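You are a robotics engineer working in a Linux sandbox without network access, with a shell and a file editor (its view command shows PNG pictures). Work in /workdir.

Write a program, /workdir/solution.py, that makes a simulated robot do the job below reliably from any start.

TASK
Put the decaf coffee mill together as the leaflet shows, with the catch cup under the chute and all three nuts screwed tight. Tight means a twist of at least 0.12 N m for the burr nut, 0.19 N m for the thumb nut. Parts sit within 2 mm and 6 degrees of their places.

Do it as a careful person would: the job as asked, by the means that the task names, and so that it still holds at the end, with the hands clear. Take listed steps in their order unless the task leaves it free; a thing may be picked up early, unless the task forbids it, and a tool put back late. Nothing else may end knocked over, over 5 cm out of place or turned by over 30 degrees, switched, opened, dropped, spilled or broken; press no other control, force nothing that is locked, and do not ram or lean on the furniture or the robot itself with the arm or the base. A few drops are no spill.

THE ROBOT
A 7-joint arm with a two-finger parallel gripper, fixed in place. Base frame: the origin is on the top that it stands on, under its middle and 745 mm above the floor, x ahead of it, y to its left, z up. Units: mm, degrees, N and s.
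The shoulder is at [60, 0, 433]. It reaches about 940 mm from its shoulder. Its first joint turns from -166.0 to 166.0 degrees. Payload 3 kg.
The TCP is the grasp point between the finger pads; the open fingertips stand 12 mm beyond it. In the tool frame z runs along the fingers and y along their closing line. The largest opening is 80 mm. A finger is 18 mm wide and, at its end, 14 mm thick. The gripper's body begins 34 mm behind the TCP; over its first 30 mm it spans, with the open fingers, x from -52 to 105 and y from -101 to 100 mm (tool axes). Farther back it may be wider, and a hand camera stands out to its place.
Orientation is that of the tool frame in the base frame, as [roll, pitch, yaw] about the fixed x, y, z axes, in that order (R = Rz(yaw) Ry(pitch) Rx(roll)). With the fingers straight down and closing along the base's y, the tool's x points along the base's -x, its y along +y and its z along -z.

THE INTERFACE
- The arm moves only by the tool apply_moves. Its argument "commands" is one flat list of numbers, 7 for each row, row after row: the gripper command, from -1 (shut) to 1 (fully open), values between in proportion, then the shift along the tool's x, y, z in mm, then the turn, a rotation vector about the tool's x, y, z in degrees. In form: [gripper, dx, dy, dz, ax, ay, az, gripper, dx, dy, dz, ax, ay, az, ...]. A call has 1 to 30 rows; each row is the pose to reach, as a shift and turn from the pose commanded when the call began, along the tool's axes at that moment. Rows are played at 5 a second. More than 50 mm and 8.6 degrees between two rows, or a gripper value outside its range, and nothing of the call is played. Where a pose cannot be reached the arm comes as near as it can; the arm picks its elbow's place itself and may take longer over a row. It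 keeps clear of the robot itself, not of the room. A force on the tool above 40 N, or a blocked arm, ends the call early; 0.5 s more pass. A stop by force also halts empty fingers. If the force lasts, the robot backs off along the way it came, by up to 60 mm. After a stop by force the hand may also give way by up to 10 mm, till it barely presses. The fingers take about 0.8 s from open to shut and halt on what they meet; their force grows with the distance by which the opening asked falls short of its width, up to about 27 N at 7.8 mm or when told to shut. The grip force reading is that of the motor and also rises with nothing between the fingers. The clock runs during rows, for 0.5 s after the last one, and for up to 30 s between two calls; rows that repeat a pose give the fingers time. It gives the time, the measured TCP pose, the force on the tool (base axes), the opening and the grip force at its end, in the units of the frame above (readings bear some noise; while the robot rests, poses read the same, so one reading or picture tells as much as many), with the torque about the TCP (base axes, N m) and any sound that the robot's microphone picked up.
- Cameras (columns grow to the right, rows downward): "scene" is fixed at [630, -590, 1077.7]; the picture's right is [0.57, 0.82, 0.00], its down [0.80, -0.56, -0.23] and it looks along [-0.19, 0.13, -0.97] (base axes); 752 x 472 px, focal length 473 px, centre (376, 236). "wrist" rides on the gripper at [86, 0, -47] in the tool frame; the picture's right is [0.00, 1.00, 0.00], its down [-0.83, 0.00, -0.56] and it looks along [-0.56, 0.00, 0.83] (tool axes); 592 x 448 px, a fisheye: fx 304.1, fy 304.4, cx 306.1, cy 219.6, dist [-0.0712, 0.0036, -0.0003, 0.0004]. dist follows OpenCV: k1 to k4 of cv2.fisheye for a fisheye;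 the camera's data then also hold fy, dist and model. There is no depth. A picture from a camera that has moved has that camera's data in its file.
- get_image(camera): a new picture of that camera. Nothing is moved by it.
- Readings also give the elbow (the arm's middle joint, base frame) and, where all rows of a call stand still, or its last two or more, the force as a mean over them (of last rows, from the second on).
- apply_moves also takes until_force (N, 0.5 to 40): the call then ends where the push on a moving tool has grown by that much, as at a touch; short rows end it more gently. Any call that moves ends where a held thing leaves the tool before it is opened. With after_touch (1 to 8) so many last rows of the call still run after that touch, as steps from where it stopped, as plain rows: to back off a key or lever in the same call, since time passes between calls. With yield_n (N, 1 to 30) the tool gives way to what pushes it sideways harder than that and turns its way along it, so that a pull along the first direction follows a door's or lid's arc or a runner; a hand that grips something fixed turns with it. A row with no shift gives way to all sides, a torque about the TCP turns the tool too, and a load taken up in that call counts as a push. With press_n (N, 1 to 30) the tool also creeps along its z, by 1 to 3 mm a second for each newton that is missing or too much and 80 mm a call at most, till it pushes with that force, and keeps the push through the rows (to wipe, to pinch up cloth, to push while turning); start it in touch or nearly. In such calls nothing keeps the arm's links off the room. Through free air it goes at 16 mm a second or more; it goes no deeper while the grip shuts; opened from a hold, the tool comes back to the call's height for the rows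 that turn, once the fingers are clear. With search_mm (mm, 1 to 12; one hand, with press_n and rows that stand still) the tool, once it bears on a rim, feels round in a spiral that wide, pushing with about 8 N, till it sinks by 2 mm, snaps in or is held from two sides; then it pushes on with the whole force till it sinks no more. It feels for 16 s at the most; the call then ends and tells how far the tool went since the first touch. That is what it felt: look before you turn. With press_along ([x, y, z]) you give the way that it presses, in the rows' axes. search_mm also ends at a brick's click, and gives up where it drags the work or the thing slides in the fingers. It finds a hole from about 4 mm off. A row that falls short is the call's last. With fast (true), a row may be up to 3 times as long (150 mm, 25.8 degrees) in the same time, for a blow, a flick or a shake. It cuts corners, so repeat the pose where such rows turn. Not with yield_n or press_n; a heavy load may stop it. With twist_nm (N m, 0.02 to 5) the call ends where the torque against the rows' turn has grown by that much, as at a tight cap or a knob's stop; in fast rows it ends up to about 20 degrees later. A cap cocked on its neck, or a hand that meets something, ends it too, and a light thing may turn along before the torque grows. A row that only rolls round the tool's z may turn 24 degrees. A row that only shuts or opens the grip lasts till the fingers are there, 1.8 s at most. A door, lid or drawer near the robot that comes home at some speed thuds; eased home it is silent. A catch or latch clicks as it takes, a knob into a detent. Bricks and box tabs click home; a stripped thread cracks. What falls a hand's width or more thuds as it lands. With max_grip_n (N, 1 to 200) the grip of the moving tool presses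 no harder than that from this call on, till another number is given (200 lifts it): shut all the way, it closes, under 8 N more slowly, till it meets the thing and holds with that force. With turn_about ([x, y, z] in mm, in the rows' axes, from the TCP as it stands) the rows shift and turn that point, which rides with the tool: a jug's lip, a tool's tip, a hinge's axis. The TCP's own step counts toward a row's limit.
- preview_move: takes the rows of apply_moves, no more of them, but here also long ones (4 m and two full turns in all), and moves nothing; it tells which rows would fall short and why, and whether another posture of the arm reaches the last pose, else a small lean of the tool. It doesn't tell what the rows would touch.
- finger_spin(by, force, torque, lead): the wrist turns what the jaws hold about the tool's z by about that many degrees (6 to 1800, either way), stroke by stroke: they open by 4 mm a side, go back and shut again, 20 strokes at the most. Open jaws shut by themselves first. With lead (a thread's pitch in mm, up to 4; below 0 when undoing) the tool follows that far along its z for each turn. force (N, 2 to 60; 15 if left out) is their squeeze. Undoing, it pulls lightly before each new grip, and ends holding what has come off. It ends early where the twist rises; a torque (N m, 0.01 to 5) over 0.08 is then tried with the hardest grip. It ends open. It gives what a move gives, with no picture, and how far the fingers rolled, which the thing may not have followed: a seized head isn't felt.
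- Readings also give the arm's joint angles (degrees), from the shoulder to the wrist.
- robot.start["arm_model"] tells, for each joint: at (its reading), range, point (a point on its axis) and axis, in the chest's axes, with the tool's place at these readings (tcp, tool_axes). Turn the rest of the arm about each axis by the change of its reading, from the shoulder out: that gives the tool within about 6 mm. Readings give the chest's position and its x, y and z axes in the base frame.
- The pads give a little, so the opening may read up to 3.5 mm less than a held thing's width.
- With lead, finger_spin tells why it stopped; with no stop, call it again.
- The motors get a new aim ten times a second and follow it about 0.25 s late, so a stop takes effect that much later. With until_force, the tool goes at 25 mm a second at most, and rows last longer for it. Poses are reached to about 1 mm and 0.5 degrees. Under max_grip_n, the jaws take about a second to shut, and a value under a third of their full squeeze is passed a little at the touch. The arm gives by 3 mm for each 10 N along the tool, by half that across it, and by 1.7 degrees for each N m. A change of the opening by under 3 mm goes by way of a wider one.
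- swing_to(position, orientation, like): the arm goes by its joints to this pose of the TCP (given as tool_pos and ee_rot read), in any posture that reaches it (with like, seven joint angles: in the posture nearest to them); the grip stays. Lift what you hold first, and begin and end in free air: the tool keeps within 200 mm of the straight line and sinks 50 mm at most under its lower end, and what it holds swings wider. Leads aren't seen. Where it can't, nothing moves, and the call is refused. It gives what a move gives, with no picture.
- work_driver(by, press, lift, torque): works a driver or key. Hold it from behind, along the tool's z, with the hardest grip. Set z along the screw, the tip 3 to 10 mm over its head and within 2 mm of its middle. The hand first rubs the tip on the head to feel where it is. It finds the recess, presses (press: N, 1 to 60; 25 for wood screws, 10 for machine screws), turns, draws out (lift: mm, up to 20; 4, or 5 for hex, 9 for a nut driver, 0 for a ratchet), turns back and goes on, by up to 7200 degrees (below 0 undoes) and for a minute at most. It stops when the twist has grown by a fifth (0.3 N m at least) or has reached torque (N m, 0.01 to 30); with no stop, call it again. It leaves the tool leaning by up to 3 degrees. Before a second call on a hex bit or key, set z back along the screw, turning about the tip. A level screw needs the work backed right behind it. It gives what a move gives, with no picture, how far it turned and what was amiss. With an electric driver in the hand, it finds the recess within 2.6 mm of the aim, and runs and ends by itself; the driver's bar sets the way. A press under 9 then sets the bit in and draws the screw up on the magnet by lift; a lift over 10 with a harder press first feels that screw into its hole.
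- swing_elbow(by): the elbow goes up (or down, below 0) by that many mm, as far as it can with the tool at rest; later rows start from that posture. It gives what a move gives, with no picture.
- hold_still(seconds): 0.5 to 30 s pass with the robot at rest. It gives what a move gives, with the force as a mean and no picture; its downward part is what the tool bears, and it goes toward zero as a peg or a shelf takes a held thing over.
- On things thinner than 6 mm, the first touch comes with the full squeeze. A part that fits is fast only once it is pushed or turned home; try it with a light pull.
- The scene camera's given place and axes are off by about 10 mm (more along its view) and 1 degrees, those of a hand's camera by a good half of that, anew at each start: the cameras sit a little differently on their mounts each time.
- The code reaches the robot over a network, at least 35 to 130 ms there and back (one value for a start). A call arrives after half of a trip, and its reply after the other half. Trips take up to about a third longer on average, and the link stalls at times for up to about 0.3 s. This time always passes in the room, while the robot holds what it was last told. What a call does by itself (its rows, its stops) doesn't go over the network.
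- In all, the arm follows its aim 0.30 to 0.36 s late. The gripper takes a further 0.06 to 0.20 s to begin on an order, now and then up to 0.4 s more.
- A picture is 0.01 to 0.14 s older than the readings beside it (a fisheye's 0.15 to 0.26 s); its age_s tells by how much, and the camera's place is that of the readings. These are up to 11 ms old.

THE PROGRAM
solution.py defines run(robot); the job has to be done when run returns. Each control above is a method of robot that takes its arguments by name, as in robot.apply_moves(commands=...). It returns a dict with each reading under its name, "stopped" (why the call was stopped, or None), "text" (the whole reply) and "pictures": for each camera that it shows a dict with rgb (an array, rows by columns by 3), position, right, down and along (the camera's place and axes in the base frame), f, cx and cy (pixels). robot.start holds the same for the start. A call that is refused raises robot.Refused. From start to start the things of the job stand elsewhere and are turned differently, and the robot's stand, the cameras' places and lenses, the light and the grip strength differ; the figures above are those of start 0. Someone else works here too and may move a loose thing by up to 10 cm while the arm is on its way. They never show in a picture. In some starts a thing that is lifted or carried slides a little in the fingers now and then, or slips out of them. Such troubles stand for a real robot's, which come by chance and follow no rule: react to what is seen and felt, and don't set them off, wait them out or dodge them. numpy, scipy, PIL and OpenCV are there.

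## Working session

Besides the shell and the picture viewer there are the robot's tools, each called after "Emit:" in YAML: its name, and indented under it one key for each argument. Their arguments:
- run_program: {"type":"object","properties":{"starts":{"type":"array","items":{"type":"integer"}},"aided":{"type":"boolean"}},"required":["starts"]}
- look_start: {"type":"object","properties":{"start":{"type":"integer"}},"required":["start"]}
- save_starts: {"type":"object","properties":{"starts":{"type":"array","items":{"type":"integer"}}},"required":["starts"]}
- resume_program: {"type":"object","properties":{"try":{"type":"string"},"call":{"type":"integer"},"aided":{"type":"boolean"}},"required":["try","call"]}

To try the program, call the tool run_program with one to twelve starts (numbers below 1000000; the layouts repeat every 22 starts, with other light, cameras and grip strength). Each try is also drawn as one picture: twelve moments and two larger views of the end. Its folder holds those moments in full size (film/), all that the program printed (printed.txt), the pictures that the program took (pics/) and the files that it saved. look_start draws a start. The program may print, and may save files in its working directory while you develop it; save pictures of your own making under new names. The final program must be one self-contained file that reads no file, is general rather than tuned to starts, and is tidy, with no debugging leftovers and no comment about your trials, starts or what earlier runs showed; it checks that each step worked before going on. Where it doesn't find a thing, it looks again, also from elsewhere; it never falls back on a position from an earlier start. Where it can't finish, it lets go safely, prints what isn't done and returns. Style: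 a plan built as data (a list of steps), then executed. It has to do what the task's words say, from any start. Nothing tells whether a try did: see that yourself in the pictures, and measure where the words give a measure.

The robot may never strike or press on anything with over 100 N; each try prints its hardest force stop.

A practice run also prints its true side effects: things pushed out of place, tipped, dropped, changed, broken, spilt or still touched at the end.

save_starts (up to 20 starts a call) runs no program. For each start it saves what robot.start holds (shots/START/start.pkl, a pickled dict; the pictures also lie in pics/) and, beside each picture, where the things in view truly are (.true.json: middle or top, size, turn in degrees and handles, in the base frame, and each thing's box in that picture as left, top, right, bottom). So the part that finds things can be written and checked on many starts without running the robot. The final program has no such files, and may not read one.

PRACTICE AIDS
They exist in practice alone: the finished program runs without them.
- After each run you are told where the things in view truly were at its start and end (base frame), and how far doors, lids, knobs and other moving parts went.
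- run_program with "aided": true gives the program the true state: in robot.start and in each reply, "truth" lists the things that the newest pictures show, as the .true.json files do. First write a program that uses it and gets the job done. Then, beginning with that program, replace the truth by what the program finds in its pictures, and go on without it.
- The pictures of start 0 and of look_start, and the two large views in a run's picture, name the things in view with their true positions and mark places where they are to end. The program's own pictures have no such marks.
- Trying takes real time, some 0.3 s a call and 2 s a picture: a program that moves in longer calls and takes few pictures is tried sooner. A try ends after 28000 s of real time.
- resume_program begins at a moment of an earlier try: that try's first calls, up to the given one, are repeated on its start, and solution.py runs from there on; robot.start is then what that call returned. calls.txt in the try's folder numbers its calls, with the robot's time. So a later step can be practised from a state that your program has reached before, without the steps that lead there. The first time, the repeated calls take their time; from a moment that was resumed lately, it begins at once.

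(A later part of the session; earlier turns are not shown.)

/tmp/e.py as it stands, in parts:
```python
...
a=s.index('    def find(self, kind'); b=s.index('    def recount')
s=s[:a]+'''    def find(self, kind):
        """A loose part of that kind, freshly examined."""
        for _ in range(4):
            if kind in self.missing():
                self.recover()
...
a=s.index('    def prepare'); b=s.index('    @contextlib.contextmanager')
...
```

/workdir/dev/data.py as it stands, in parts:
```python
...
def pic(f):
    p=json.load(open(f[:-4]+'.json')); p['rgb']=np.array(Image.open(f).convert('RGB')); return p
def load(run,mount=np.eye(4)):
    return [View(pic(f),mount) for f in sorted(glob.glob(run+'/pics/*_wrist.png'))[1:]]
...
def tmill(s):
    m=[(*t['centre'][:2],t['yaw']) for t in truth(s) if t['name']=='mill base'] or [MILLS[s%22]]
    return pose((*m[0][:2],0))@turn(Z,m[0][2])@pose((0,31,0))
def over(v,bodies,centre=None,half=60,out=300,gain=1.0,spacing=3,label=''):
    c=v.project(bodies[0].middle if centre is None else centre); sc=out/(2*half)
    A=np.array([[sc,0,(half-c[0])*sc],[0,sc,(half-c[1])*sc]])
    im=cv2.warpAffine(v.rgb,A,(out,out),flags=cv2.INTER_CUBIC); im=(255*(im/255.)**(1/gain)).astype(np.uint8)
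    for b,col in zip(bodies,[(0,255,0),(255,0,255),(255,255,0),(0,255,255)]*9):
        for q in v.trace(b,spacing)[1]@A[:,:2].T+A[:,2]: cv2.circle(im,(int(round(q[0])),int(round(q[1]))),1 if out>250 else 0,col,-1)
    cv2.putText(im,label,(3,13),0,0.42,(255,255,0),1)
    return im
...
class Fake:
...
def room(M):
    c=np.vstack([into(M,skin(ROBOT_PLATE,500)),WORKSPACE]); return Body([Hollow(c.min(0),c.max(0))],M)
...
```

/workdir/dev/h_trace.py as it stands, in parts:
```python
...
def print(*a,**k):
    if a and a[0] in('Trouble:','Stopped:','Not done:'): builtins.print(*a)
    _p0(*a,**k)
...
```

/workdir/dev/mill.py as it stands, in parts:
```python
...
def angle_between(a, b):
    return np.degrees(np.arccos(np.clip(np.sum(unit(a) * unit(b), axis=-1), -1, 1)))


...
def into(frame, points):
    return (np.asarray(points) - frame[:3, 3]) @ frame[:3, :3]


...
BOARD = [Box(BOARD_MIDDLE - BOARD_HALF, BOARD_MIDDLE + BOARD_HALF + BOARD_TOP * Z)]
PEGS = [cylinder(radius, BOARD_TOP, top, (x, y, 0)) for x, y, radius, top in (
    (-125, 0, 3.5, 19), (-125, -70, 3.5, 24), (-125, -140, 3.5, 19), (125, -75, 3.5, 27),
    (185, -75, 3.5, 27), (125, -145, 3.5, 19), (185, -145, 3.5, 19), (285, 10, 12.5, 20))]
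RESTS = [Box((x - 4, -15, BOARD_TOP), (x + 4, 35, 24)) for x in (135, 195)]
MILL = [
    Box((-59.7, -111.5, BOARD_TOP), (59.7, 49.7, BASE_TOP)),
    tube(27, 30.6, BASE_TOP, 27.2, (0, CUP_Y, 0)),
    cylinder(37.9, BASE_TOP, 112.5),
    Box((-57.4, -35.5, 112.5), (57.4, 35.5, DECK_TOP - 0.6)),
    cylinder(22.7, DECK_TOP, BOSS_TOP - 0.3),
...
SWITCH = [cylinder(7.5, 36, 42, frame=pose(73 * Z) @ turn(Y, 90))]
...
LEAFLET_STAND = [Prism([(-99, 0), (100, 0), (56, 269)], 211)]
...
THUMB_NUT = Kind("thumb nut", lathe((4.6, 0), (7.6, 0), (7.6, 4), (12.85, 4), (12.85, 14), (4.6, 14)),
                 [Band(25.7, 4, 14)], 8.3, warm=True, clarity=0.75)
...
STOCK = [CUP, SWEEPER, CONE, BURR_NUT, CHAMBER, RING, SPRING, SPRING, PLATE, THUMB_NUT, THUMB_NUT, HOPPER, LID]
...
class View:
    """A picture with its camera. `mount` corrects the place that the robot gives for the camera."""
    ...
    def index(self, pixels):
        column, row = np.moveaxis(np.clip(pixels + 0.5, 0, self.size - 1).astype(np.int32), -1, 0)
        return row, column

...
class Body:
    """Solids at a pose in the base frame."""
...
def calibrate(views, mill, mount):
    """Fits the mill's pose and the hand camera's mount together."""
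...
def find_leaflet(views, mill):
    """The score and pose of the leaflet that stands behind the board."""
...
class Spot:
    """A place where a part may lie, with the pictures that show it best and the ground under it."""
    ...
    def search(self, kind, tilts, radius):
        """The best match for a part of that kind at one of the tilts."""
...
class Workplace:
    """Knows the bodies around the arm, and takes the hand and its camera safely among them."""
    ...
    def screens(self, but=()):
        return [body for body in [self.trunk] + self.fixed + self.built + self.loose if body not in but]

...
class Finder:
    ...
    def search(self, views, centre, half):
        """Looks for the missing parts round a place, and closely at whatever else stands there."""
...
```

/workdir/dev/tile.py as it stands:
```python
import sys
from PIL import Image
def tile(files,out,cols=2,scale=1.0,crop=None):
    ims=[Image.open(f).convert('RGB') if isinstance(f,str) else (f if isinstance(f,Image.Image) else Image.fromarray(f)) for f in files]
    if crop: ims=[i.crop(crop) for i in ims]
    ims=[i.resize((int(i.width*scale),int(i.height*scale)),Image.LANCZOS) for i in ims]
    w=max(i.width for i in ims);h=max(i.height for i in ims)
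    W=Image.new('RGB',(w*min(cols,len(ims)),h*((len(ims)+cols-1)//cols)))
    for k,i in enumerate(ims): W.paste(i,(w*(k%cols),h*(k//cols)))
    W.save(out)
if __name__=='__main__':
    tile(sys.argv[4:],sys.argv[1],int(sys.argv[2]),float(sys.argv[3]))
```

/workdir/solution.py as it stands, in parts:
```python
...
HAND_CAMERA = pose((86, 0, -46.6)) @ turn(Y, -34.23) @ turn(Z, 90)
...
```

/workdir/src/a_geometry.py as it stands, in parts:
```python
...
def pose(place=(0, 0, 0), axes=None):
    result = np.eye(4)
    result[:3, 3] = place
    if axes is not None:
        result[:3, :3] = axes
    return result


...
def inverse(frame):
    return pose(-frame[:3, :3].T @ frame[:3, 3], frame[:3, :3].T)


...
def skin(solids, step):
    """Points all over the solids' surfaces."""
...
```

View /workdir/v/a.png

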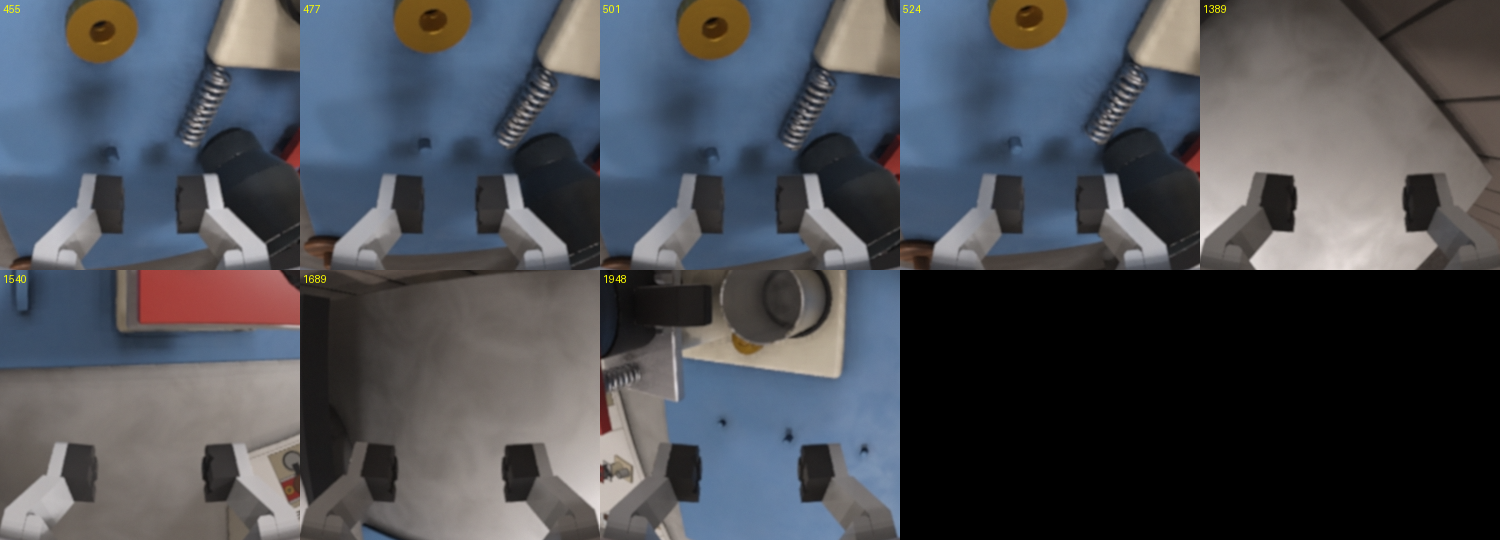

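```bash
cd /workdir && cat src/a_geometry.py | sed -n 1,301p | grep -n "class Coil" -A32; grep -n "^def skin" -A12 src/a_geometry.py; python3 - <<'E'
import sys
sys.path.insert(0,'dev')
from data import *
for k in set(STOCK): print(k.name,len(k.skin),len(k.hull),len(skin(k.solids,k.reach/4)),len(skin(k.solids,k.reach/3)),np.unique(k.hull[:,2].round()))
r='runs/029_start124'
c=[l.split() for l in open(r+'/calls.txt')]
n=[int(os.path.basename(f).split('_')[0]) for f in glob.glob(r+'/pics/*_wrist.png')]
g=[int(x[0]) for x in c if x[-1]=='get_image']
print(len(n),len(g),[(a,b) for a,b in zip(sorted(n)[1:],g)][::40])
E
```

```text
255:class Coil(Round):
256-    """A right-handed coil of wire, wound closer at its ends."""
257-
258-    def __init__(self, radius, wire, height, turns):
259-        super().__init__([(radius - wire, 0), (radius + wire, 0), (radius + wire, height), (radius - wire, height)])
260-        self.wire, self.turns = wire, turns
261-
262-    def edges(self, eye, step):
263-        radius = self.radius - self.wire
264-        share = spaced(2 * np.pi * radius * self.turns, 1.5 * step)
265-        out = heading(360 * self.turns * share)
266-        core = radius * out + np.interp(share, (0, 0.13, 0.87, 1), (0.012, 0.07, 0.915, 0.975))[:, None] * self.high * Z
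267-        along = unit(2 * np.pi * radius * np.cross(Z, out) + self.high / self.turns * Z)
268-        aside = self.wire * unit(np.cross(along, core - eye))
269-        return np.vstack([core - aside, core + aside]), np.vstack([along, along])
270-
271-    def hit(self, eye, rays):
272-        return super().hit(eye, rays) + 5 * self.wire / norm(rays)
273-
274-
275-def hidden(solids, eye, points):
276-    """Which points the solids hide from the eye."""
277-    rays = points - eye
278-    share = np.min([solid.hit(eye, rays) for solid in solids], axis=0)
279-    return (1 - share) * norm(rays) > 0.4
280-
281-
282-def outline(solids, eye, step):
283-    """The edges of the solids that the eye sees: points and directions."""
284-    points, along = map(np.vstack, zip(*[solid.edges(eye, step) for solid in solids]))
285-    seen = ~hidden(solids, eye, points)
286-    return points[seen], along[seen]
287-
289:def skin(solids, step):
290-    """Points all over the solids' surfaces."""
291-    points = []
292-    for solid in solids:
293-        if isinstance(solid, Box):
294-            grid = lattice(*[np.linspace(-1, 1, int(2 * half / step) + 2) for half in solid.half])
295-            local = grid[np.abs(grid).max(axis=-1) == 1] * solid.half
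296-        else:
297-            local = np.vstack([r * heading(360 * spaced(2 * np.pi * r + 3 * step, step)) + z * Z
298-                               for start, run in zip(solid.start, solid.run)
299-                               for r, z in np.linspace(start, start + run, int(norm(run) / step) + 1, False)])
300-        points.append(carry(solid.frame, local))
301-    return np.vstack(points)
catch cup 1744 88 327 198 [ 0. 62.]
cone burr 282 134 248 155 [ 0.  6. 10. 13. 17. 20.]
burr chamber 1152 102 112 75 [ 0.  3. 22. 32.]
hopper lid 798 206 267 178 [ 0.  7. 11. 13. 31.]
bridge plate 1082 412 90 56 [0. 4. 8.]
sweeper wheel 394 89 212 146 [ 0.  4. 16.]
thumb nut 240 61 260 172 [ 0.  4. 14.]
hopper 1643 166 244 175 [ 0.  7. 43. 79.]
burr nut 230 74 271 160 [ 0. 13. 14. 16.]
ring burr 737 128 255 169 [ 0.  8. 22.]
spring 351 30 180 112 [ 0. 46.]
534 533 [(4, 3), (171, 145), (363, 323), (585, 535), (784, 729), (949, 892), (1083, 1023), (1220, 1159), (1363, 1300), (1505, 1440), (1645, 1579), (1783, 1715), (1927, 1857), (2135, 2062)]
```

```bash
cd /workdir && python3 - <<'E'
import glob,sys,os
sys.path.insert(0,'dev')
from tile import tile
from PIL import Image,ImageDraw
r='runs/029_start124'
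c=[l.split()[-1] for l in open(r+'/calls.txt')]
fs=sorted(glob.glob(r+'/pics/*_wrist.png'),key=lambda f:int(os.path.basename(f).split('_')[0]))[1:]
g=[k for k,x in enumerate(c) if x=='get_image']
F=dict(zip(g,fs))
ims=[]
for k in g:
    j=k+1
    while j<len(c) and c[j]=='apply_moves': j+=1
    if j-k>2 and c[j:j+3]==['hold_still']*3:
        im=Image.open(F[k]).convert('RGB').crop((156,150,456,400)); ImageDraw.Draw(im).text((3,3),f'{k} n{j-k-1}',fill='yellow'); ims.append(im)
tile(ims,'v/a.png',5,1.0)
E
```

```text
(no output)
```

View /workdir/v/a.png

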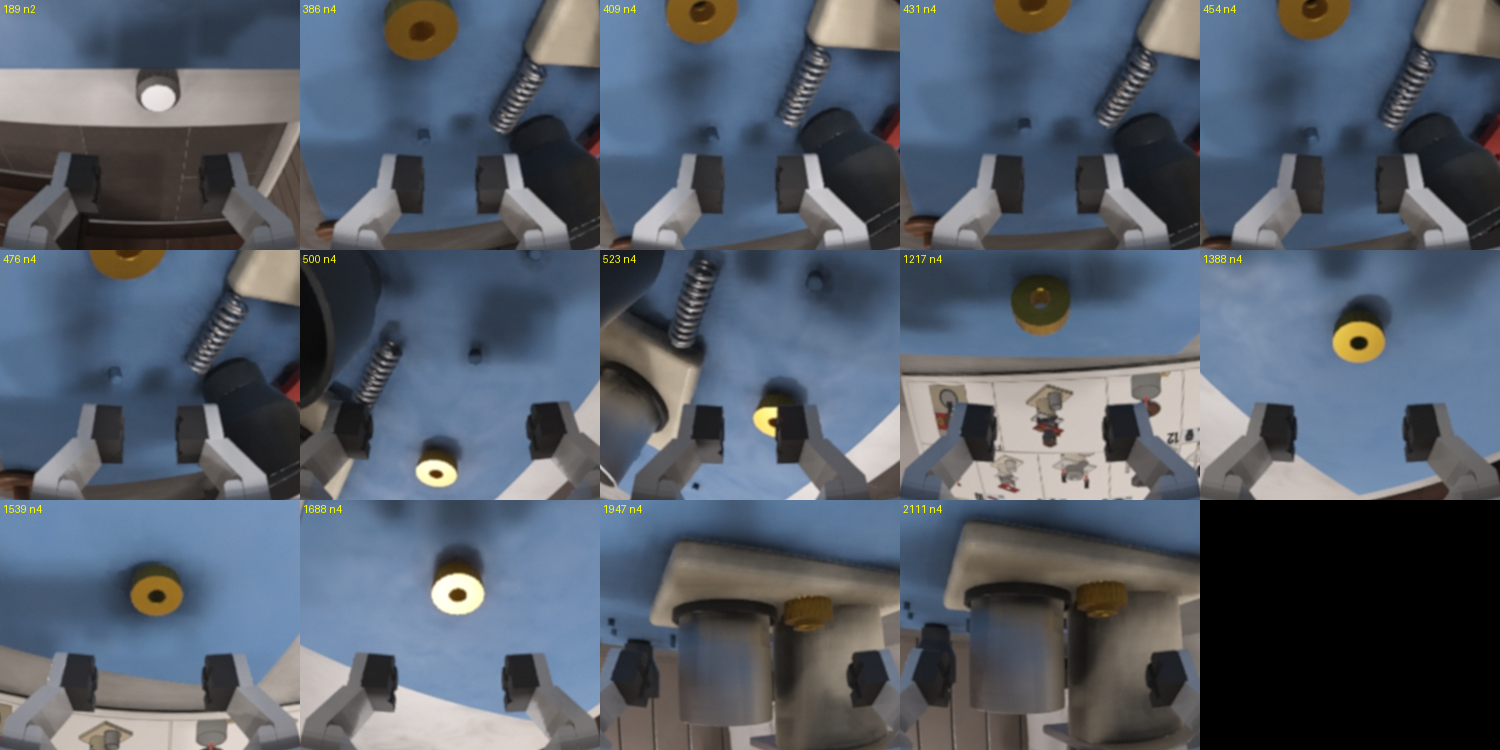

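```bash
cd /workdir && python3 - <<'E'
import glob,sys,os,json
sys.path.insert(0,'dev')
from tile import tile
from PIL import Image,ImageDraw
r='runs/029_start124'
c=[l.split()[-1] for l in open(r+'/calls.txt')]
fs=sorted(glob.glob(r+'/pics/*_wrist.png'),key=lambda f:int(os.path.basename(f).split('_')[0]))[1:]
g=[k for k,x in enumerate(c) if x=='get_image']
F=dict(zip(g,fs))
ims=[]
print(''.join({'apply_moves':'a','hold_still':'h','get_image':'G','swing_to':'s','finger_spin':'F'}[x] for x in c[1217:1560]))
for k in g:
    if 1200<k<1400:
        im=Image.open(F[k]).convert('RGB').crop((206,160,406,380)); ImageDraw.Draw(im).text((3,3),f'{k}',fill='yellow'); ims.append(im)
tile(ims,'v/a.png',9,0.85)
E
```

```text
GaaaahhhsshGshGshGshGshGshGsshGshGshGshGshGshGshGshGshGshGshGsshGsshGshGshGssshGshGsshGsshGsshGshGssshGshGshGshGshGshGshGsshGshGshGshGshGsshGsshGshGsshGshGshGsshGshGshGashGaaaahhhsshGshGshGshGshGshGshGshGsshGshGshGshGshGshGshGshGshGshGshGsshGshGshGsshGshGsshGsshGshGshGsshGshGshGsshGsshGshGshGshGsshGsshGshGshGshGshGshGashGaaaahhhsshGshGshGshG
```

View /workdir/v/a.png

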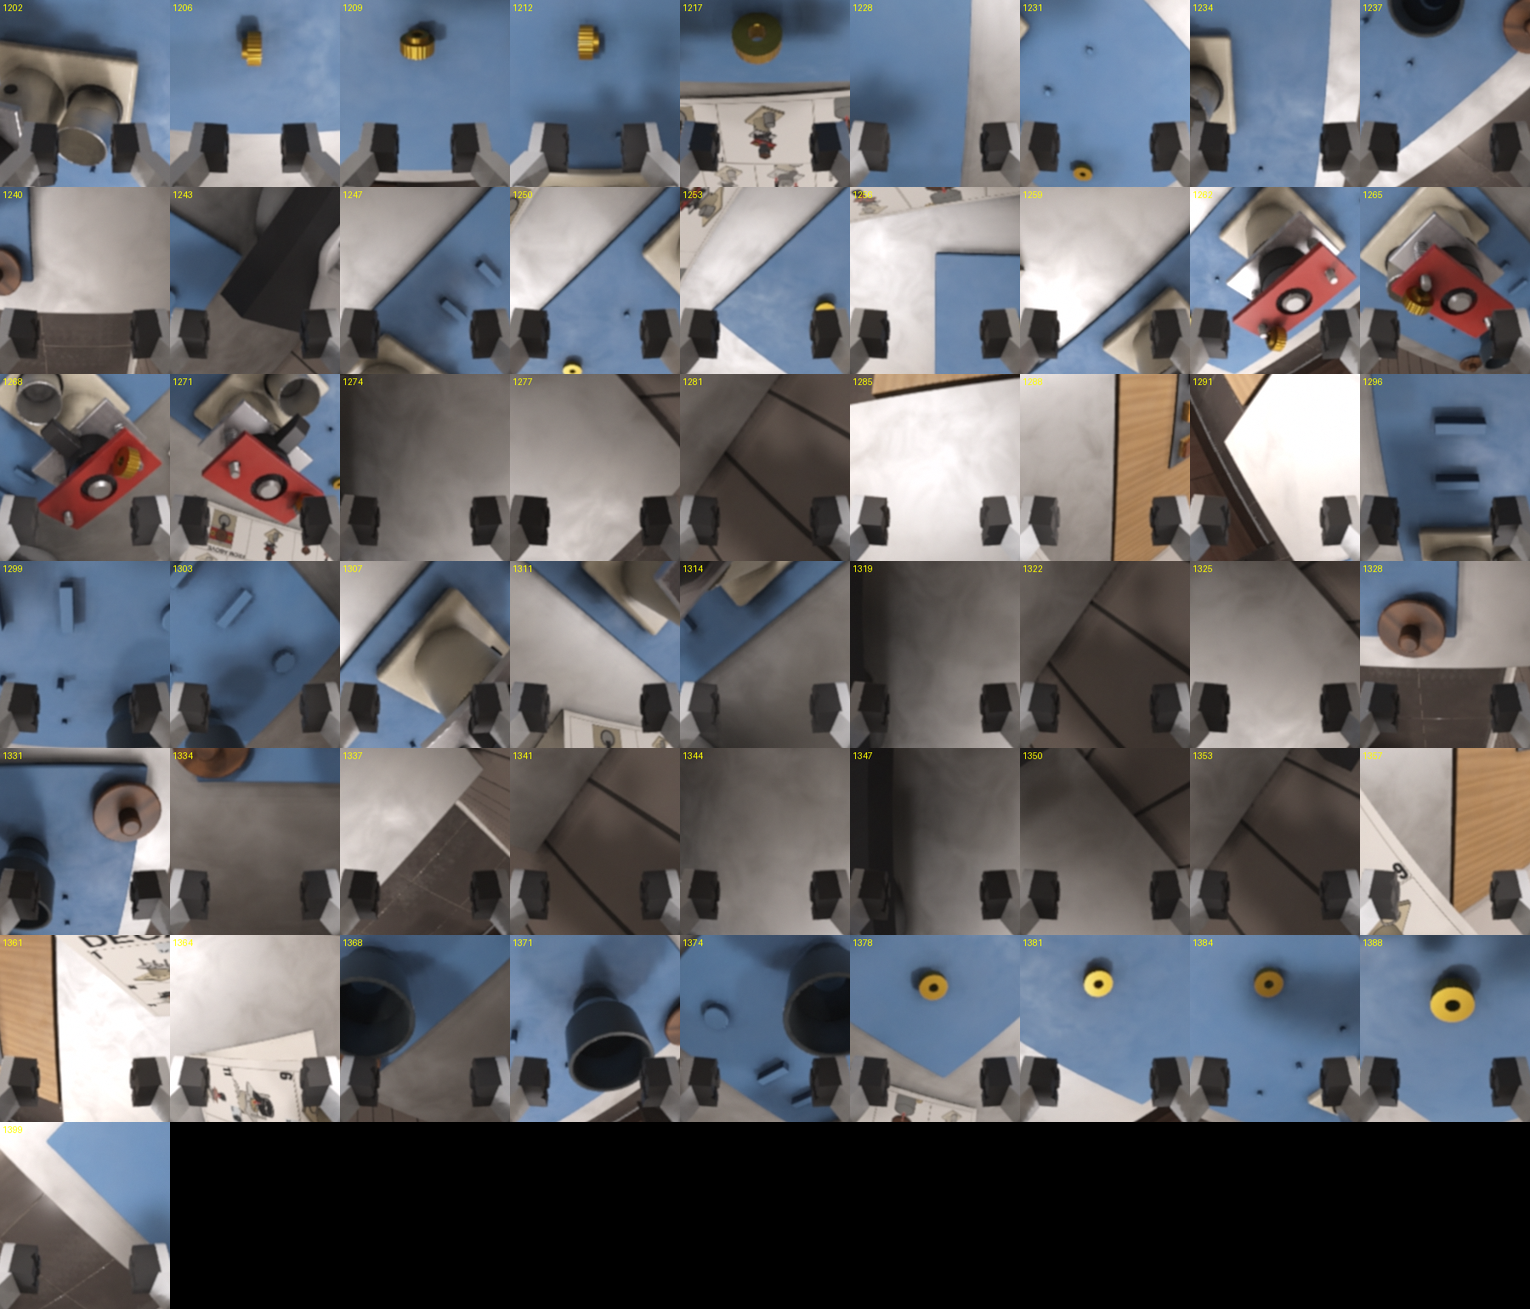

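```bash
cd /workdir && for k in 1217 1388 1539 1688; do sed -n "$((k-2)),$((k+6))p" runs/029_start124/calls.txt | tr '\n' ';'; echo; done; cat src/e_find.py
```

```text
1215 2487.4 s swing_to;1216 2491.6 s swing_to;1217 2492.6 s hold_still;1218 2492.7 s get_image;1219 2495.7 s apply_moves;1220 2497.2 s apply_moves;1221 2498.9 s apply_moves;1222 2501.0 s apply_moves;1223 2502.6 s hold_still;
1386 2771.3 s apply_moves;1387 2774.1 s swing_to;1388 2775.1 s hold_still;1389 2775.2 s get_image;1390 2778.0 s apply_moves;1391 2779.5 s apply_moves;1392 2781.1 s apply_moves;1393 2783.2 s apply_moves;1394 2784.7 s hold_still;
1537 3014.7 s apply_moves;1538 3016.9 s swing_to;1539 3017.9 s hold_still;1540 3018.0 s get_image;1541 3020.8 s apply_moves;1542 3022.5 s apply_moves;1543 3024.2 s apply_moves;1544 3026.3 s apply_moves;1545 3027.9 s hold_still;
1686 3242.6 s apply_moves;1687 3245.1 s swing_to;1688 3246.1 s hold_still;1689 3246.2 s get_image;1690 3249.0 s apply_moves;1691 3250.5 s apply_moves;1692 3252.0 s apply_moves;1693 3254.2 s apply_moves;1694 3255.7 s hold_still;


# ---------------------------------------------------------------------------------------------
# Finding the parts
# ---------------------------------------------------------------------------------------------

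SURE, LIKELY, FAINT = 0.85, 0.7, 0.3         # scores of a match; a part in plain sight has about 1


class Part(Body):
    """A part at a pose, with how well the pictures bear that out."""

    def __init__(self, kind, frame, score=0.0):
        super().__init__(kind.solids, frame)
        self.kind, self.score = kind, score
        self.tilt = angle_between(frame[:3, 2], Z)

    def moved(self, motion):
        """After a shift and a turn about its middle, both along the base's axes."""
        return Part(self.kind, pose(self.middle) @ motion @ pose(-self.middle) @ self.frame, self.score)

    def turned(self, motion):
        """After a turn about its middle, along its own axes."""
        return Part(self.kind, self.frame @ pose(self.kind.middle) @ motion @ pose(-self.kind.middle), self.score)

    def rests_level(self):
        """Whether it lies as it would on level ground."""
        return min(abs(self.tilt - rest) for rest in self.kind.rests) < 1

    def gap_to(self, bodies):
        return clearance(bodies, self.frame, self.kind.skin, 0, 30)

    def rated(self, views, screens=()):
        score = edge_score(views, self, screens=screens)[0]
        points = carry(self.frame, self.kind.skin[::3])
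        warm = np.concatenate([view.warm(points[view.shows(points, screens)]) for view in views])
        agrees = (warm.sum() > 0.4 * len(warm)) == self.kind.warm
        return Part(self.kind, self.frame, score / self.kind.clarity * (1 if agrees else 0.6))

    def fitted(self, views, spans=(4, 3, 2, 2, 1.5), screens=(), stiffness=(1, 1, 1, 0.1, 0.1, 0.1), axes=np.eye(3)):
        """Moved so that its outline lies on the pictures' edges. The stiffness holds it back in
        each shift and turn along the axes."""
        part, strain, stiffness = self, np.zeros(6), np.array(stiffness)
        for span in spans:
            equations = [edge_equations(view, part, span, screens) for view in views]
            points, slopes, misses, weights = map(np.concatenate, zip(*equations))
            terms = motion_terms(pose(part.middle, axes), points, slopes)
            step = robust_step(terms, misses, weights, 0.25 * span, stiffness, 0.2 * strain)
            part, strain = part.moved(nudge(np.r_[axes @ step[:3], axes @ step[3:]])), strain + step
        return part.rated(views, screens)


class Spot:
    """A place where a part may lie, with the pictures that show it best and the ground under it."""

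    HALF = 150

    def __init__(self, place, views, bodies, count=5):
        self.place, self.bodies, self.views = place, bodies, []
        merits = {view: view.grain(place) ** -2 for view in views if view.shows(place[None], bodies)[0]}
        while merits and len(self.views) < count:
            best = max(merits, key=merits.get)
            self.views.append(best)
            merits = {view: merit * min(0.3 + angle_between(view.eye - place, best.eye - place) / 40, 1)
                      for view, merit in merits.items() if view is not best}
        patch = place + lattice(around(15, 3), around(15, 3), [0]).reshape(-1, 3)
        self.warmth = np.sum([view.warm(patch).mean() / len(self.views) for view in self.views])
        cells = lattice(around(self.HALF, 2), around(self.HALF, 2), [0])[:, :, 0] + place * (1, 1, 0)
        sky = place + 1e4 * Z
        self.ground = np.zeros(cells.shape[:2], np.float32)
        for body in bodies:
            for solid, middle in zip(body.solids, body.middles):
                if solid not in PEGS and middle[2] < place[2] + 5 and norm(middle - place) < solid.reach + 80:
                    share = solid.hit(into(body.frame, sky), (cells.reshape(-1, 3) - sky) @ body.frame[:3, :3])
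                    heights = (1 - share.reshape(self.ground.shape)) * sky[2]
                    self.ground = np.maximum(self.ground, np.where(heights < place[2] + 15, heights, 0))

    def may_hold(self, kind):
        return bool(self.views) and (self.warmth > 0.12 if kind.warm else self.warmth < 0.4)

    def ground_under(self, points):
        cell = np.clip((points[..., :2] - self.place[:2] + self.HALF + 1) / 2, 0, self.HALF).astype(int)
        return self.ground[cell[..., 0], cell[..., 1]]

    def slid(self, part, radius, slack):
        """The part at the place on the ground, within the radius, where it matches best."""
        grain = np.mean([view.grain(self.place) for view in self.views])
        steps = around(radius, (1 + slack) * grain)
        shifts = lattice(steps, steps, [0]).reshape(-1, 3)
        shifts = shifts[norm(shifts) <= radius + 1]
        hull = carry(part.frame, part.kind.hull)
        hull = hull[hull[:, 2] < hull[:, 2].min() + 14]
        shifts[:, 2] = np.max(self.ground_under(hull + shifts[:, None]) - hull[:, 2], axis=1)
        scores = edge_score(self.views[:4], part, shifts, slack, max(3, 0.18 * part.kind.reach / grain))
        return Part(part.kind, pose(shifts[scores.argmax()]) @ part.frame, scores.max())

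    def spun(self, part, radius):
        """The part at the turn about its own axis at which it matches best."""
        step = 7.5 if part.kind.keyed else 45
        flips = [0] if part.kind.reversible else [0, 180]
        tries = [self.slid(part.turned(turn(X, flip) @ turn(Z, spin)), radius, 2 if part.kind.keyed else 0)
                 for spin in np.arange(0, part.kind.period, step) for flip in flips]
        return best_of(tries) or part

    def search(self, kind, tilts, radius):
        """The best match for a part of that kind at one of the tilts."""
        step = tilt_step(kind)
        upright = Part(kind, pose(self.place - kind.middle))
        if kind.keyed:
            upright, radius = self.spun(upright, radius), 25
            upright = upright.turned(turn(Y, 180)) if upright.tilt > 90 else upright
        tries = [self.slid(upright.moved(turn(heading(way), tilt)), radius, 3)
                 for tilt in tilts for way in 360 * spaced(360 * np.sin(np.radians(tilt)), step)]
        tries = sorted(tries, key=lambda part: -part.score)[:6]
        tries = [self.spun(part, 4).fitted(self.views, (6, 4, 3), self.bodies) for part in tries]
        return best_of([self.settled(part) for part in sorted(tries, key=lambda part: -part.score)[:2]])

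    def settled(self, part):
        """Fitted closely. A part that lies nearly as it would on level ground is taken to lie so."""
        if part.kind.reversible and part.tilt > 90:
            part = part.turned(turn(X, 180))
        part = self.judged(part.fitted(self.views, screens=self.bodies))
        rest = min(part.kind.rests, key=lambda tilt: abs(tilt - part.tilt))
        level = part.moved(turn(unit(np.cross(Z, part.frame[:3, 2])), rest - part.tilt))
        if abs(rest - part.tilt) < 10 and abs(self.hover(level)) < 3:
            level = level.moved(pose(-self.hover(level) * Z))
            level = self.judged(level.fitted(self.views, (2, 1.5, 1.5), self.bodies, (1, 1, 1e7, 1e7, 1e7, 0.1)))
            part = level if level.score > part.score - 0.03 else part
        return part

    def judged(self, part):
        """With less of a score if it floats, or is sunk into something."""
        fault = max(abs(self.hover(part)), -part.gap_to(self.bodies))
        return Part(part.kind, part.frame, part.score * np.interp(fault, (1.8, 4), (1, 0.7)))

    def hover(self, part):
        """How high the part is over the ground."""
        hull = carry(part.frame, part.kind.hull)
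        ground = np.min([self.ground_under(hull + side) for side in 2 * heading(np.arange(45, 360, 90))], axis=0)
        return np.min(hull[:, 2] - ground)


def best_of(parts):
    return max(parts, key=lambda part: part.score, default=None)


def tilt_step(kind):
    return np.clip(500 / kind.solids[0].reach, 12, 22)


def likely_tilts(kind, tier):
    """Upright, then as it may rest on level ground, then leaning, then anyhow."""
    rests = [tilt for tilt in kind.rests[1:] if tilt <= 90 or not kind.reversible]
    anyhow = np.arange(0, 90 if kind.reversible else 180, tilt_step(kind))
    return ([0], rests + list(anyhow[1:3]), anyhow[3:])[tier]


def raised_places(views, board, area, table, outlined, covered):
    """Places within the area (low and high corner in the board's frame) at which the pictures agree
    on edges above the ground that no known body accounts for. The clearest come first."""
    cell = 2
    grid = carry(board, lattice(*[np.arange(area[0][k], area[1][k], cell) for k in (0, 1)], [0])[:, :, 0])
    size = grid.shape[1::-1]
    coarse = cv2.resize(grid, None, fx=0.2, fy=0.2, interpolation=cv2.INTER_AREA)
    layers = []
    for view in views:
        known = view.uncovered([table])
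        for body in outlined + [table]:
            known[view.index(view.trace(body, 1)[1])] = 1
        free = view.free * view.uncovered(covered) * (1 - cv2.dilate(known, np.ones((9, 9))))
        weight = np.minimum((view.eye[2] / norm(coarse - view.eye) / view.grain(coarse)) ** 2, 1.5)
        layers.append((view, cv2.resize(weight, size)[..., None].astype(np.float32),
                       np.dstack([view.edge_map(1).max(axis=0) / 255 * free, free]).astype(np.float32)))
    relief, height = np.zeros((2, *grid.shape[:2]))
    for z in np.arange(area[0][2], area[1][2], cell):
        sums = sum(weight * sample(image, cv2.resize(view.project(coarse + z * Z).astype(np.float32), size))
                   for view, weight, image in layers)
        score = sums[..., 0] / (sums[..., 1] + 0.6) - 0.3
        better = score > relief
        points = grid[better] + z * Z
        better[better] = np.min([solid.distance(into(body.frame, points))
                                 for body in outlined for solid in body.solids], axis=0) > 4
        relief[better], height[better] = score[better], z
    relief = np.minimum(relief, 2 * ndimage.median_filter(relief, 9, mode="constant"))
    smooth, height = (cv2.GaussianBlur(image, (0, 0), 8 / cell) for image in (relief, relief * height))
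    peaks = (smooth == ndimage.maximum_filter(smooth, 30 // cell)) & (smooth > 0.04)
    places = grid[peaks] + (height[peaks] / smooth[peaks])[:, None] * Z
    return places[np.argsort(-smooth[peaks])]


def identify(spots, kinds, least):
    """The parts of those kinds that lie at the spots."""
    kinds, found, tries = list(kinds), [], []
    for tier in range(3):
        for spot in spots:
            if not any(covers(part, spot.place) for part in found):
                tries += [spot.search(kind, likely_tilts(kind, tier), 6 + 0.8 * kind.solids[0].reach)
                          for kind in set(kinds) if spot.may_hold(kind)]
        for part in sorted(tries, key=lambda part: (0.5 - part.score) * part.kind.clarity * part.kind.reach ** 0.5):
            enough = least if tier == 2 else max(least, SURE)
            if part.kind in kinds and part.score > enough and not any(overlap(part, other) for other in found):
                kinds.remove(part.kind)
                found.append(part)
    return found


def covers(part, place):
    """Whether the place lies within the part as seen from above."""
    points = np.vstack([carry(part.frame, part.kind.skin * (share, share, 1)) for share in (1, 0.6, 0.2)])
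    return norm((points - place)[:, :2]).min() < 6


def overlap(part, other):
    return covers(other, part.middle) or covers(part, other.middle) or part.gap_to([other]) < -2.5


def as_held(view, part, tool):
    """The held part as the picture shows it: it may have slid down, or swung between the pads."""
    level = unit(np.cross(Z, tool[:3, 1]))
    axes = np.array([level, tool[:3, 1], np.cross(level, tool[:3, 1])]).T
    shifts = np.arange(0, 14, 0.5)[:, None] * axes[:, 2]
    tries = [part.fitted([view], (2, 1.5, 1.5), (), (1e4, 300, 300, 1e5, 1e5, 30), axes)]
    for lean in around(36, 6):
        slid = Part(part.kind, tool @ turn(Y, lean) @ inverse(tool) @ part.frame)
        slid = slid.moved(pose(shifts[np.argmax(edge_score([view], slid, shifts, 2) - norm(shifts) / 200)]))
        stiffness = (100, 300, 3, 1e4, 3, 10) if lean else (1e4, 300, 3, 1e5, 1e5, 30)
        slid = slid.fitted([view], stiffness=stiffness, axes=axes)
        if not lean or angle_between(slid.frame[:3, 2], part.frame[:3, 2]) > 7:
            tries.append(Part(part.kind, slid.frame, slid.score - (0.33 if lean else 0.06)))
    return best_of(tries)
```

```bash
cd /workdir && cat >> dev/data.py <<'E'
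def callpics(r):
    c=[l.split()[-1] for l in open(r+'/calls.txt')]
    fs=sorted(glob.glob(r+'/pics/*_wrist.png'),key=lambda f:int(os.path.basename(f).split('_')[0]))[1:]
    return dict(zip([k for k,x in enumerate(c) if x=='get_image'],fs))
def rpics(run): return sorted(glob.glob(run+'/pics/*_wrist.png'),key=lambda f:int(os.path.basename(f).split('_')[0]))
def cworld(r):
    """world of a clean run, from its pictures"""
    s=int(r.split('start')[1]); f=r+'/cworld.pkl'
    if not os.path.exists(f):
        vs=[View(pic(x),np.eye(4)) for x in rpics(r)[1:10]]
        M,mount=calibrate(vs[:3],tmill(s),np.eye(4)); M,mount=calibrate(vs,M,mount)
        pickle.dump((M,mount,find_leaflet(vs[:5],M)[1]),open(f,'wb'))
    M,mount,L=pickle.load(open(f,'rb'))
    W=Workplace(Fake(s%22)); W.mill=W.board=M; W.unseen=95; W.room=room(M); W.mount=mount
    W.fixed+=[Body(BOARD,M),Body(PEGS+RESTS,M),Body(MILL+SWITCH,M),Body(LEAFLET_STAND,L)]
    return W
E
python3 - <<'E'
import sys
sys.path.insert(0,'dev')
from data import *
r='runs/029_start124'; W=cworld(r); F=callpics(r); ks=sorted(F)
ims=[]
for k in (1388,1539,1688):
    i=ks.index(k); vs=[View(pic(F[j]),W.mount,42) for j in ks[i-3:i+1]]
    t=vs[-1].tool; print(t[:3,3],angle_between(t[:3,2],-Z))
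    sp=Spot(t[:3,3]*(1,1,0)+19*Z,vs[:3],W.screens())
    for tilt in (0,180):
        p=sp.search(THUMB_NUT,[tilt],16); print(k,p.middle,p.tilt,p.score)
        ims+=[over(v,[p],half=35,out=190) for v in vs]
tile(ims,'v/a.png',8)
E
```

```text
[ 207.87 -666.99   75.9 ] 0.14969922580798678
1388 [ 206.4  -660.53   19.  ] 0.0 1.0548391700202642
1388 [ 206.45 -660.56   23.5 ] 178.33914078678194 0.4922497927391211
[ 204.04 -658.07   76.5 ] 0.12805650683076017
1539 [ 206.49 -660.66   19.  ] 0.0 1.0500442389473985
1539 [ 206.56 -660.69   23.19] 178.5162677537784 0.4991683949438349
[ 204.49 -665.49   76.05] 0.18222571021905629
1688 [ 206.44 -660.64   19.  ] 0.0 1.021994884910486
1688 [ 206.52 -660.6    23.57] 178.20226029568894 0.47024629597684625
```

View /workdir/v/a.png

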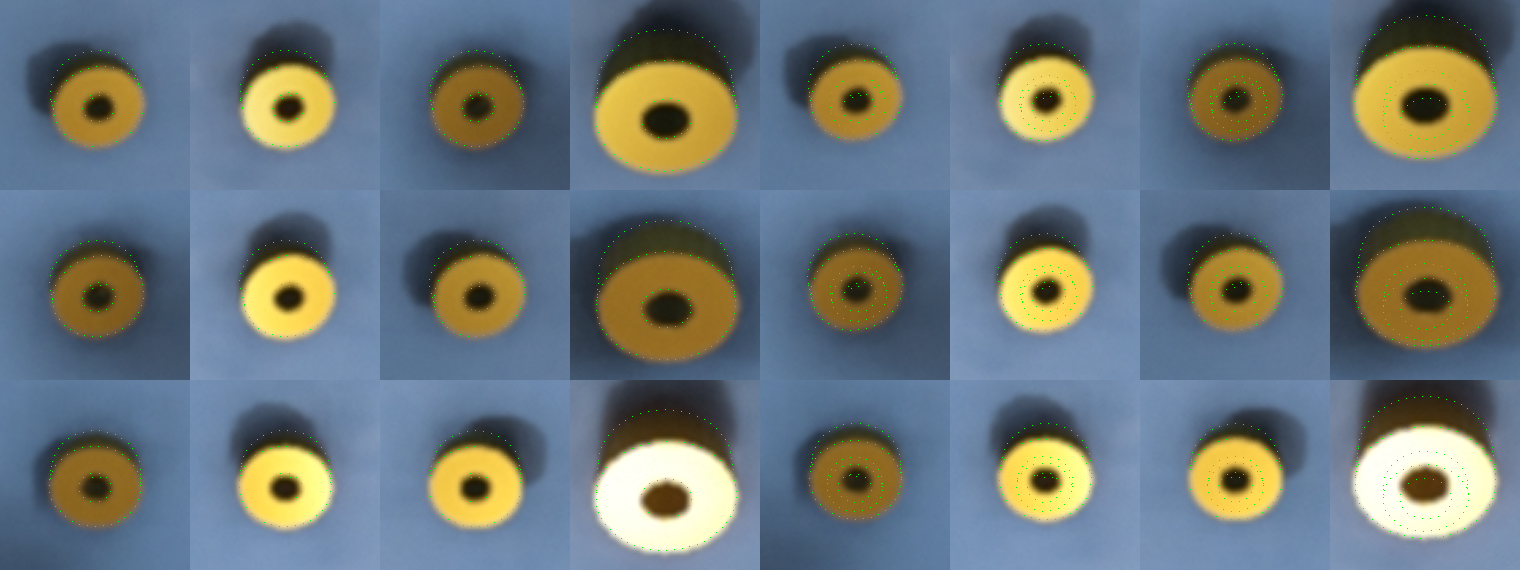

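```bash
cd /workdir && grep -n "class View" -A42 src/d_sight.py; python3 - <<'E'
import sys
sys.path.insert(0,'dev')
from data import *
r='runs/029_start124'; W=cworld(r); F=callpics(r); ks=sorted(F)
c=[l.split()[-1] for l in open(r+'/calls.txt')]
print(''.join({'apply_moves':'a','hold_still':'h','get_image':'G','swing_to':'s','finger_spin':'F'}[x] for x in c[1688:1950]))
for k in ks:
    if k>380 and c[k+1]==c[k+2]=='apply_moves':
        v=View(pic(F[k]),W.mount,42); t=v.tool; print(k,t[:3,3],t[:3,0],t[:3,2],into(W.mill,t[:3,3]))
E
```

```text
18:class View:
19-    """A picture with its camera. `mount` corrects the place that the robot gives for the camera."""
20-
21-    BINS = 8
22-
23-    def __init__(self, picture, mount=np.eye(4), opening=80):
24-        self.rgb = np.ascontiguousarray(picture["rgb"], np.uint8)
25-        self.size = np.array(self.rgb.shape[1::-1])
26-        axes = np.array([picture["right"], picture["down"], picture["along"]], float).T
27-        self.given = pose(picture["position"], Rotation.from_matrix(axes).as_matrix())
28-        self.focal = np.array([picture["f"], picture.get("fy", picture["f"])])
29-        self.centre = np.array([picture["cx"], picture["cy"]])
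30-        self.bend = np.r_[picture["dist"][::-1], 1] if "dist" in picture else None
31-        self.tool = self.given @ inverse(HAND_CAMERA)
32-        self.opening = opening
33-        self.edge_maps = {}
34-        self.remount(mount)
35-        self.cast = np.percentile(redness(self.rgb[self.free > 0][::50]), 70)
36-
37-    def remount(self, mount):
38-        self.frame = self.given @ mount
39-        self.eye = self.frame[:3, 3]
40-        on_hand = self.bend is not None
41-        self.free = self.uncovered([Body(fingers(self.opening) + HAND_BODY[:1], self.tool)] * on_hand)
42-
43-    def uncovered(self, bodies):
44-        """A mask of the pixels within the lens's circle that the bodies leave free."""
45-        grid = np.mgrid[1.5:self.size[1]:4, 1.5:self.size[0]:4][::-1].transpose(1, 2, 0)
46-        free = norm(grid - self.centre) < 0.97 * self.focal[0]
47-        far = self.eye + 2000 * self.rays(grid)
48-        for body in bodies:
49-            free[free] = ~body.hides(self.eye, far[free])
50-        free = cv2.resize(free.astype(np.uint8), tuple(self.size), interpolation=cv2.INTER_NEAREST)
51-        return cv2.erode(free, np.ones((9, 9)), borderValue=0)
52-
53-    def project(self, points, frame=None):
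54-        local = into(self.frame if frame is None else frame, points)
55-        if self.bend is None:
56-            scale = 1 / np.maximum(local[..., 2], 1e-3)
57-        else:
58-            across = np.maximum(norm(local[..., :2]), 1e-9)
59-            theta = np.minimum(np.arctan2(across, local[..., 2]), 1.5)
60-            scale = theta * np.polyval(self.bend, theta * theta) / across
GaaaahhhsshGshGshGshGshGshGshGshGshGshGshGshGshGshGshGsshGshGshGshGshGshGshGsshGssshGsshGsshGshGsshGshGshGashGaaahGssshGaaaaaFFFFahGshGshGshGshGshGshGshGshGsshGshGshGshGshGshGshGshGshGshGshGshGshGsshGassaahhhshGsshGsshGasaahhhshGsshGsshGasaahhhshGsshGsshGasshGaa
386 [ 344.47 -335.62   61.97] [ 0.2  -0.96 -0.18] [-0.24  0.13 -0.96] [  89.06 -148.63   61.97]
409 [ 339.37 -328.4    64.47] [ 0.2  -0.98 -0.1 ] [-0.29  0.04 -0.96] [  96.28 -143.52   64.47]
431 [ 341.62 -324.15   61.91] [ 0.25 -0.96 -0.15] [-0.2   0.1  -0.97] [ 100.53 -145.76   61.91]
454 [ 340.48 -326.75   63.37] [ 0.25 -0.96 -0.09] [-0.29  0.02 -0.96] [  97.92 -144.62   63.37]
476 [ 340.61 -322.94   62.35] [ 0.27 -0.95 -0.16] [-0.27  0.09 -0.96] [ 101.74 -144.75   62.35]
500 [ 337.65 -312.34   66.6 ] [-0.41  0.86  0.3 ] [-0.21  0.23 -0.95] [ 112.33 -141.76   66.6 ]
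523 [ 342.87 -345.75   61.96] [-0.31  0.95  0.04] [-0.31 -0.06 -0.95] [  78.94 -147.06   61.96]
556 [ 263.91 -289.21  112.26] [ 0.25  0.95 -0.17] [-0.04 -0.17 -0.98] [135.27 -67.96 112.26]
567 [ 303.39 -156.85  110.9 ] [ 0.85 -0.49 -0.17] [-0.15  0.09 -0.99] [ 267.73 -107.1   110.9 ]
587 [ 289.83 -342.38   72.67] [ 0.05  1.   -0.08] [-0.   -0.08 -1.  ] [ 82.17 -94.02  72.67]
600 [ 363.54 -436.18   75.16] [ 0.5  -0.86 -0.09] [-0.04  0.07 -1.  ] [ -11.45 -167.96   75.16]
620 [ 368.48 -444.03   71.45] [-0.32  0.56  0.77] [-0.37  0.67 -0.64] [ -19.28 -172.93   71.45]
638 [ 197.22 -381.04  237.85] [ 0.39  0.66 -0.64] [-0.32 -0.55 -0.77] [ 43.27  -1.5  237.85]
662 [ 191.01 -267.29   75.96] [-0.  1. -0.] [ 0. -0. -1.] [157.01   5.    75.96]
674 [ 195.71 -423.98  212.44] [-0.  1. -0.] [ 0. -0. -1.] [  0.33  -0.1  212.44]
694 [ 360.7  -377.55   76.65] [-0.25 -0.97 -0.  ] [-0.  0. -1.] [  47.18 -164.98   76.65]
705 [ 191.99 -477.53  223.9 ] [0.5  0.87 0.  ] [ 0. -0. -1.] [-53.23   3.48 223.9 ]
728 [ 204.25 -467.27  244.68] [-0.71 -0.71 -0.01] [ 0.01  0.01 -1.  ] [-42.94  -8.76 244.68]
742 [ 374.49 -409.28   77.03] [-0.86  0.5   0.  ] [ 0.  0. -1.] [  15.48 -178.84   77.03]
760 [ 363.48 -405.94   76.14] [0.71 0.7  0.01] [ 0.    0.01 -1.  ] [  18.79 -167.82   76.14]
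809 [  91.52 -294.77   64.24] [-1.  0. -0.] [ 0. -0. -1.] [129.27 104.42  64.24]
821 [ 189.45 -463.65  224.09] [ 0.25 -0.97  0.  ] [-0. -0. -1.] [-39.36   6.06 224.09]
1013 [ 260.73 -523.82   76.03] [-0.21 -0.94 -0.26] [ 0.06  0.25 -0.97] [-99.35 -65.37  76.03]
1022 [ 223.34 -664.64   74.76] [-0.   -0.97 -0.26] [ 0.01  0.26 -0.97] [-240.26  -28.34   74.76]
1217 [ 226.25 -667.87   78.88] [ 0.87 -0.02 -0.5 ] [-0.5   0.02 -0.87] [-243.48  -31.27   78.88]
1388 [ 207.87 -666.99   75.9 ] [-0.87  0.5  -0.  ] [ 0. -0. -1.] [-242.65  -12.88   75.9 ]
1539 [ 204.04 -658.07   76.5 ] [0.97 0.26 0.  ] [-0.  0. -1.] [-233.74   -9.02   76.5 ]
1688 [ 204.49 -665.49   76.05] [-0.5   0.87  0.  ] [-0.  0. -1.] [-241.16   -9.49   76.05]
1797 [ 207.31 -661.16   76.6 ] [-1.  0. -0.] [ 0.  0. -1.] [-236.82  -12.3    76.6 ]
1807 [ 194.17 -472.32  224.02] [-0.71  0.71  0.  ] [ 0.  0. -1.] [-48.02   1.32 224.02]
1947 [ 275.57 -478.26   67.92] [ 0.3  -0.77 -0.56] [-0.24  0.51 -0.83] [-53.75 -80.09  67.92]
2111 [ 269.88 -475.89   73.11] [ 0.3  -0.74 -0.6 ] [-0.24  0.55 -0.8 ] [-51.39 -74.4   73.11]Traceback (most recent call last):
  File "<stdin>", line 8, in <module>
IndexError: list index out of range
```

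```bash
cd /workdir && python3 - <<'E'
import sys
sys.path.insert(0,'dev')
from data import *
def tool(f):
    p=json.load(open(f[:-4]+'.json')); A=np.array([p["right"],p["down"],p["along"]],float).T
    return pose(p["position"],Rotation.from_matrix(A).as_matrix())@inverse(HAND_CAMERA)
for r in sorted(glob.glob('runs/02[89]_*')):
    s=int(r.split('start')[1]); M=tmill(s); o=[]
    for k,f in callpics(r).items():
        t=tool(f); q=into(M,t[:3,3])
        if abs(q[2]-224)<3 and abs(abs(q[0])-44)<12 and abs(q[1])<12 and t[2,2]<-0.99: o.append(str(q[:2].round(1)))
    print(s,*o)
E
diff versions/v1.py runs/029_start124/solution.py && echo same; grep -n "def around" -A6 src/a_geometry.py; grep -n "^class Body" -A30 src/*.py | cut -d- -f3-
```

```text
110 [-45.1   0.7] [-44.8   1.7] [43.9  0.1] [44.9 -0.1]
111 [-44.8   1.2] [-44.6   1.9] [43.8 -0.2] [44.5  0.5]
112 [-44.3   1.6] [-44.1   0.1] [44.4  0.4] [43.1  1.2]
113 [-42.4  -0.6] [-42.   -0.8] [45.  -0.4] [44.8  0. ]
114 [-43.2   1.1] [-43.    0.9] [44.6  0.7] [43.8  1. ]
115 [-45.    0.2] [-44.5  -0.1] [43.1  0.3] [43.7  0.2]
116 [-44.9  -0.7] [-44.4  -0.3] [42.8  0.1] [43.7 -0.7]
117 [-44.   -0.2] [-42.6   0.1] [44.7 -0.4] [44.3  0.1]
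118 [-43.7  -0.1] [-43.4   0.1] [44.5 -0.5] [44.2 -1.3]
119 [-44.    0.2] [-43.7   1.1] [43.7  0.1] [43.9  1.1]
120 [-44.6   0. ] [-43.7  -1.3] [43.8 -0.2] [44.6 -0.3]
121 [-43.7  -0.4] [-44.5   0.8] [44.4  0. ] [44.1 -1.1]
122 [-43.9   0.1] [-43.9   0.2] [45.2 -0.5] [44.9 -0. ]
123 [-43.5   0.3] [-43.7   1.8] [44.4 -0.2] [44.1 -0.2]
124 [-52.5   3. ] [-43.7   0.1] [-43.7   0.1] [-38.7   5.6] [-47.3   0.8] [-45.4   5. ]
125 [-42.9  -0.4] [-43.    0.2] [45.5 -1.1] [45.2 -0.4]
126 [-44.7   0.2] [-44.4   1.1] [44.4 -0.2] [44.2 -0.4]
127 [-43.9   0.1] [-44.5   0.4] [44.4 -0.5] [43.7  0.8]
128
129 [-43.6  -0.8] [-44.2  -1.3] [44.2 -0.4] [42.3 -0.5]
130 [-43.2  -0.9] [-43.5  -0.1] [44.8 -0.6] [44.4 -0.8]
131 [-44.4  -0.2] [-44.5   0. ] [43.8 -1.1] [43.  -0.3]
same
108:def around(half, step):
109-    return np.arange(-round(half / step), round(half / step) + 1) * step
110-
111-
112-def lattice(*ranges):
113-    """All points with the given x, y and z."""
114-    return np.stack(np.meshgrid(*ranges, indexing="ij"), axis=-1).astype(float)
src/d_sight.py:153:class Body:
    """Solids at a pose in the base frame."""

    def __init__(self, solids, frame=np.eye(4)):
        self.solids, self.frame = solids, frame
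        self.middles = carry(self.frame, [solid.middle for solid in self.solids])
        self.reaches = np.array([solid.reach for solid in self.solids])
        self.middle = self.middles[0]
        self.reach = np.max(norm(self.middles - self.middle) + self.reaches)

    def hides(self, eye, points):
        rays, toward = unit(points - eye), self.middles - eye
        miss = np.sum(toward ** 2, axis=1) - np.maximum(rays @ toward.T, 0) ** 2
        near = [solid for solid, met in zip(self.solids, (miss < self.reaches ** 2).any(axis=0)) if met]
        if not near:
            return np.zeros(len(points), bool)
        return hidden(near, into(self.frame, eye), into(self.frame, points))

    def clearance(self, points, radii, enough):
        """The least gap between the body and the balls, or `enough` if that is less."""
        low, high = points.min(axis=0), points.max(axis=0)
        apart = norm(self.middles - np.clip(self.middles, low, high)) - self.reaches - radii.max()
        for k in np.flatnonzero(apart < enough):
            near = norm(points - self.middles[k]) - radii < self.reaches[k] + enough
            if near.any():
                gaps = self.solids[k].distance(into(self.frame, points[near])) - radii[near]
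                enough = min(enough, gaps.min())
        return enough


def edge_score(views, body, shifts=np.zeros((1, 3)), slack=1, spacing=3, screens=()):
```

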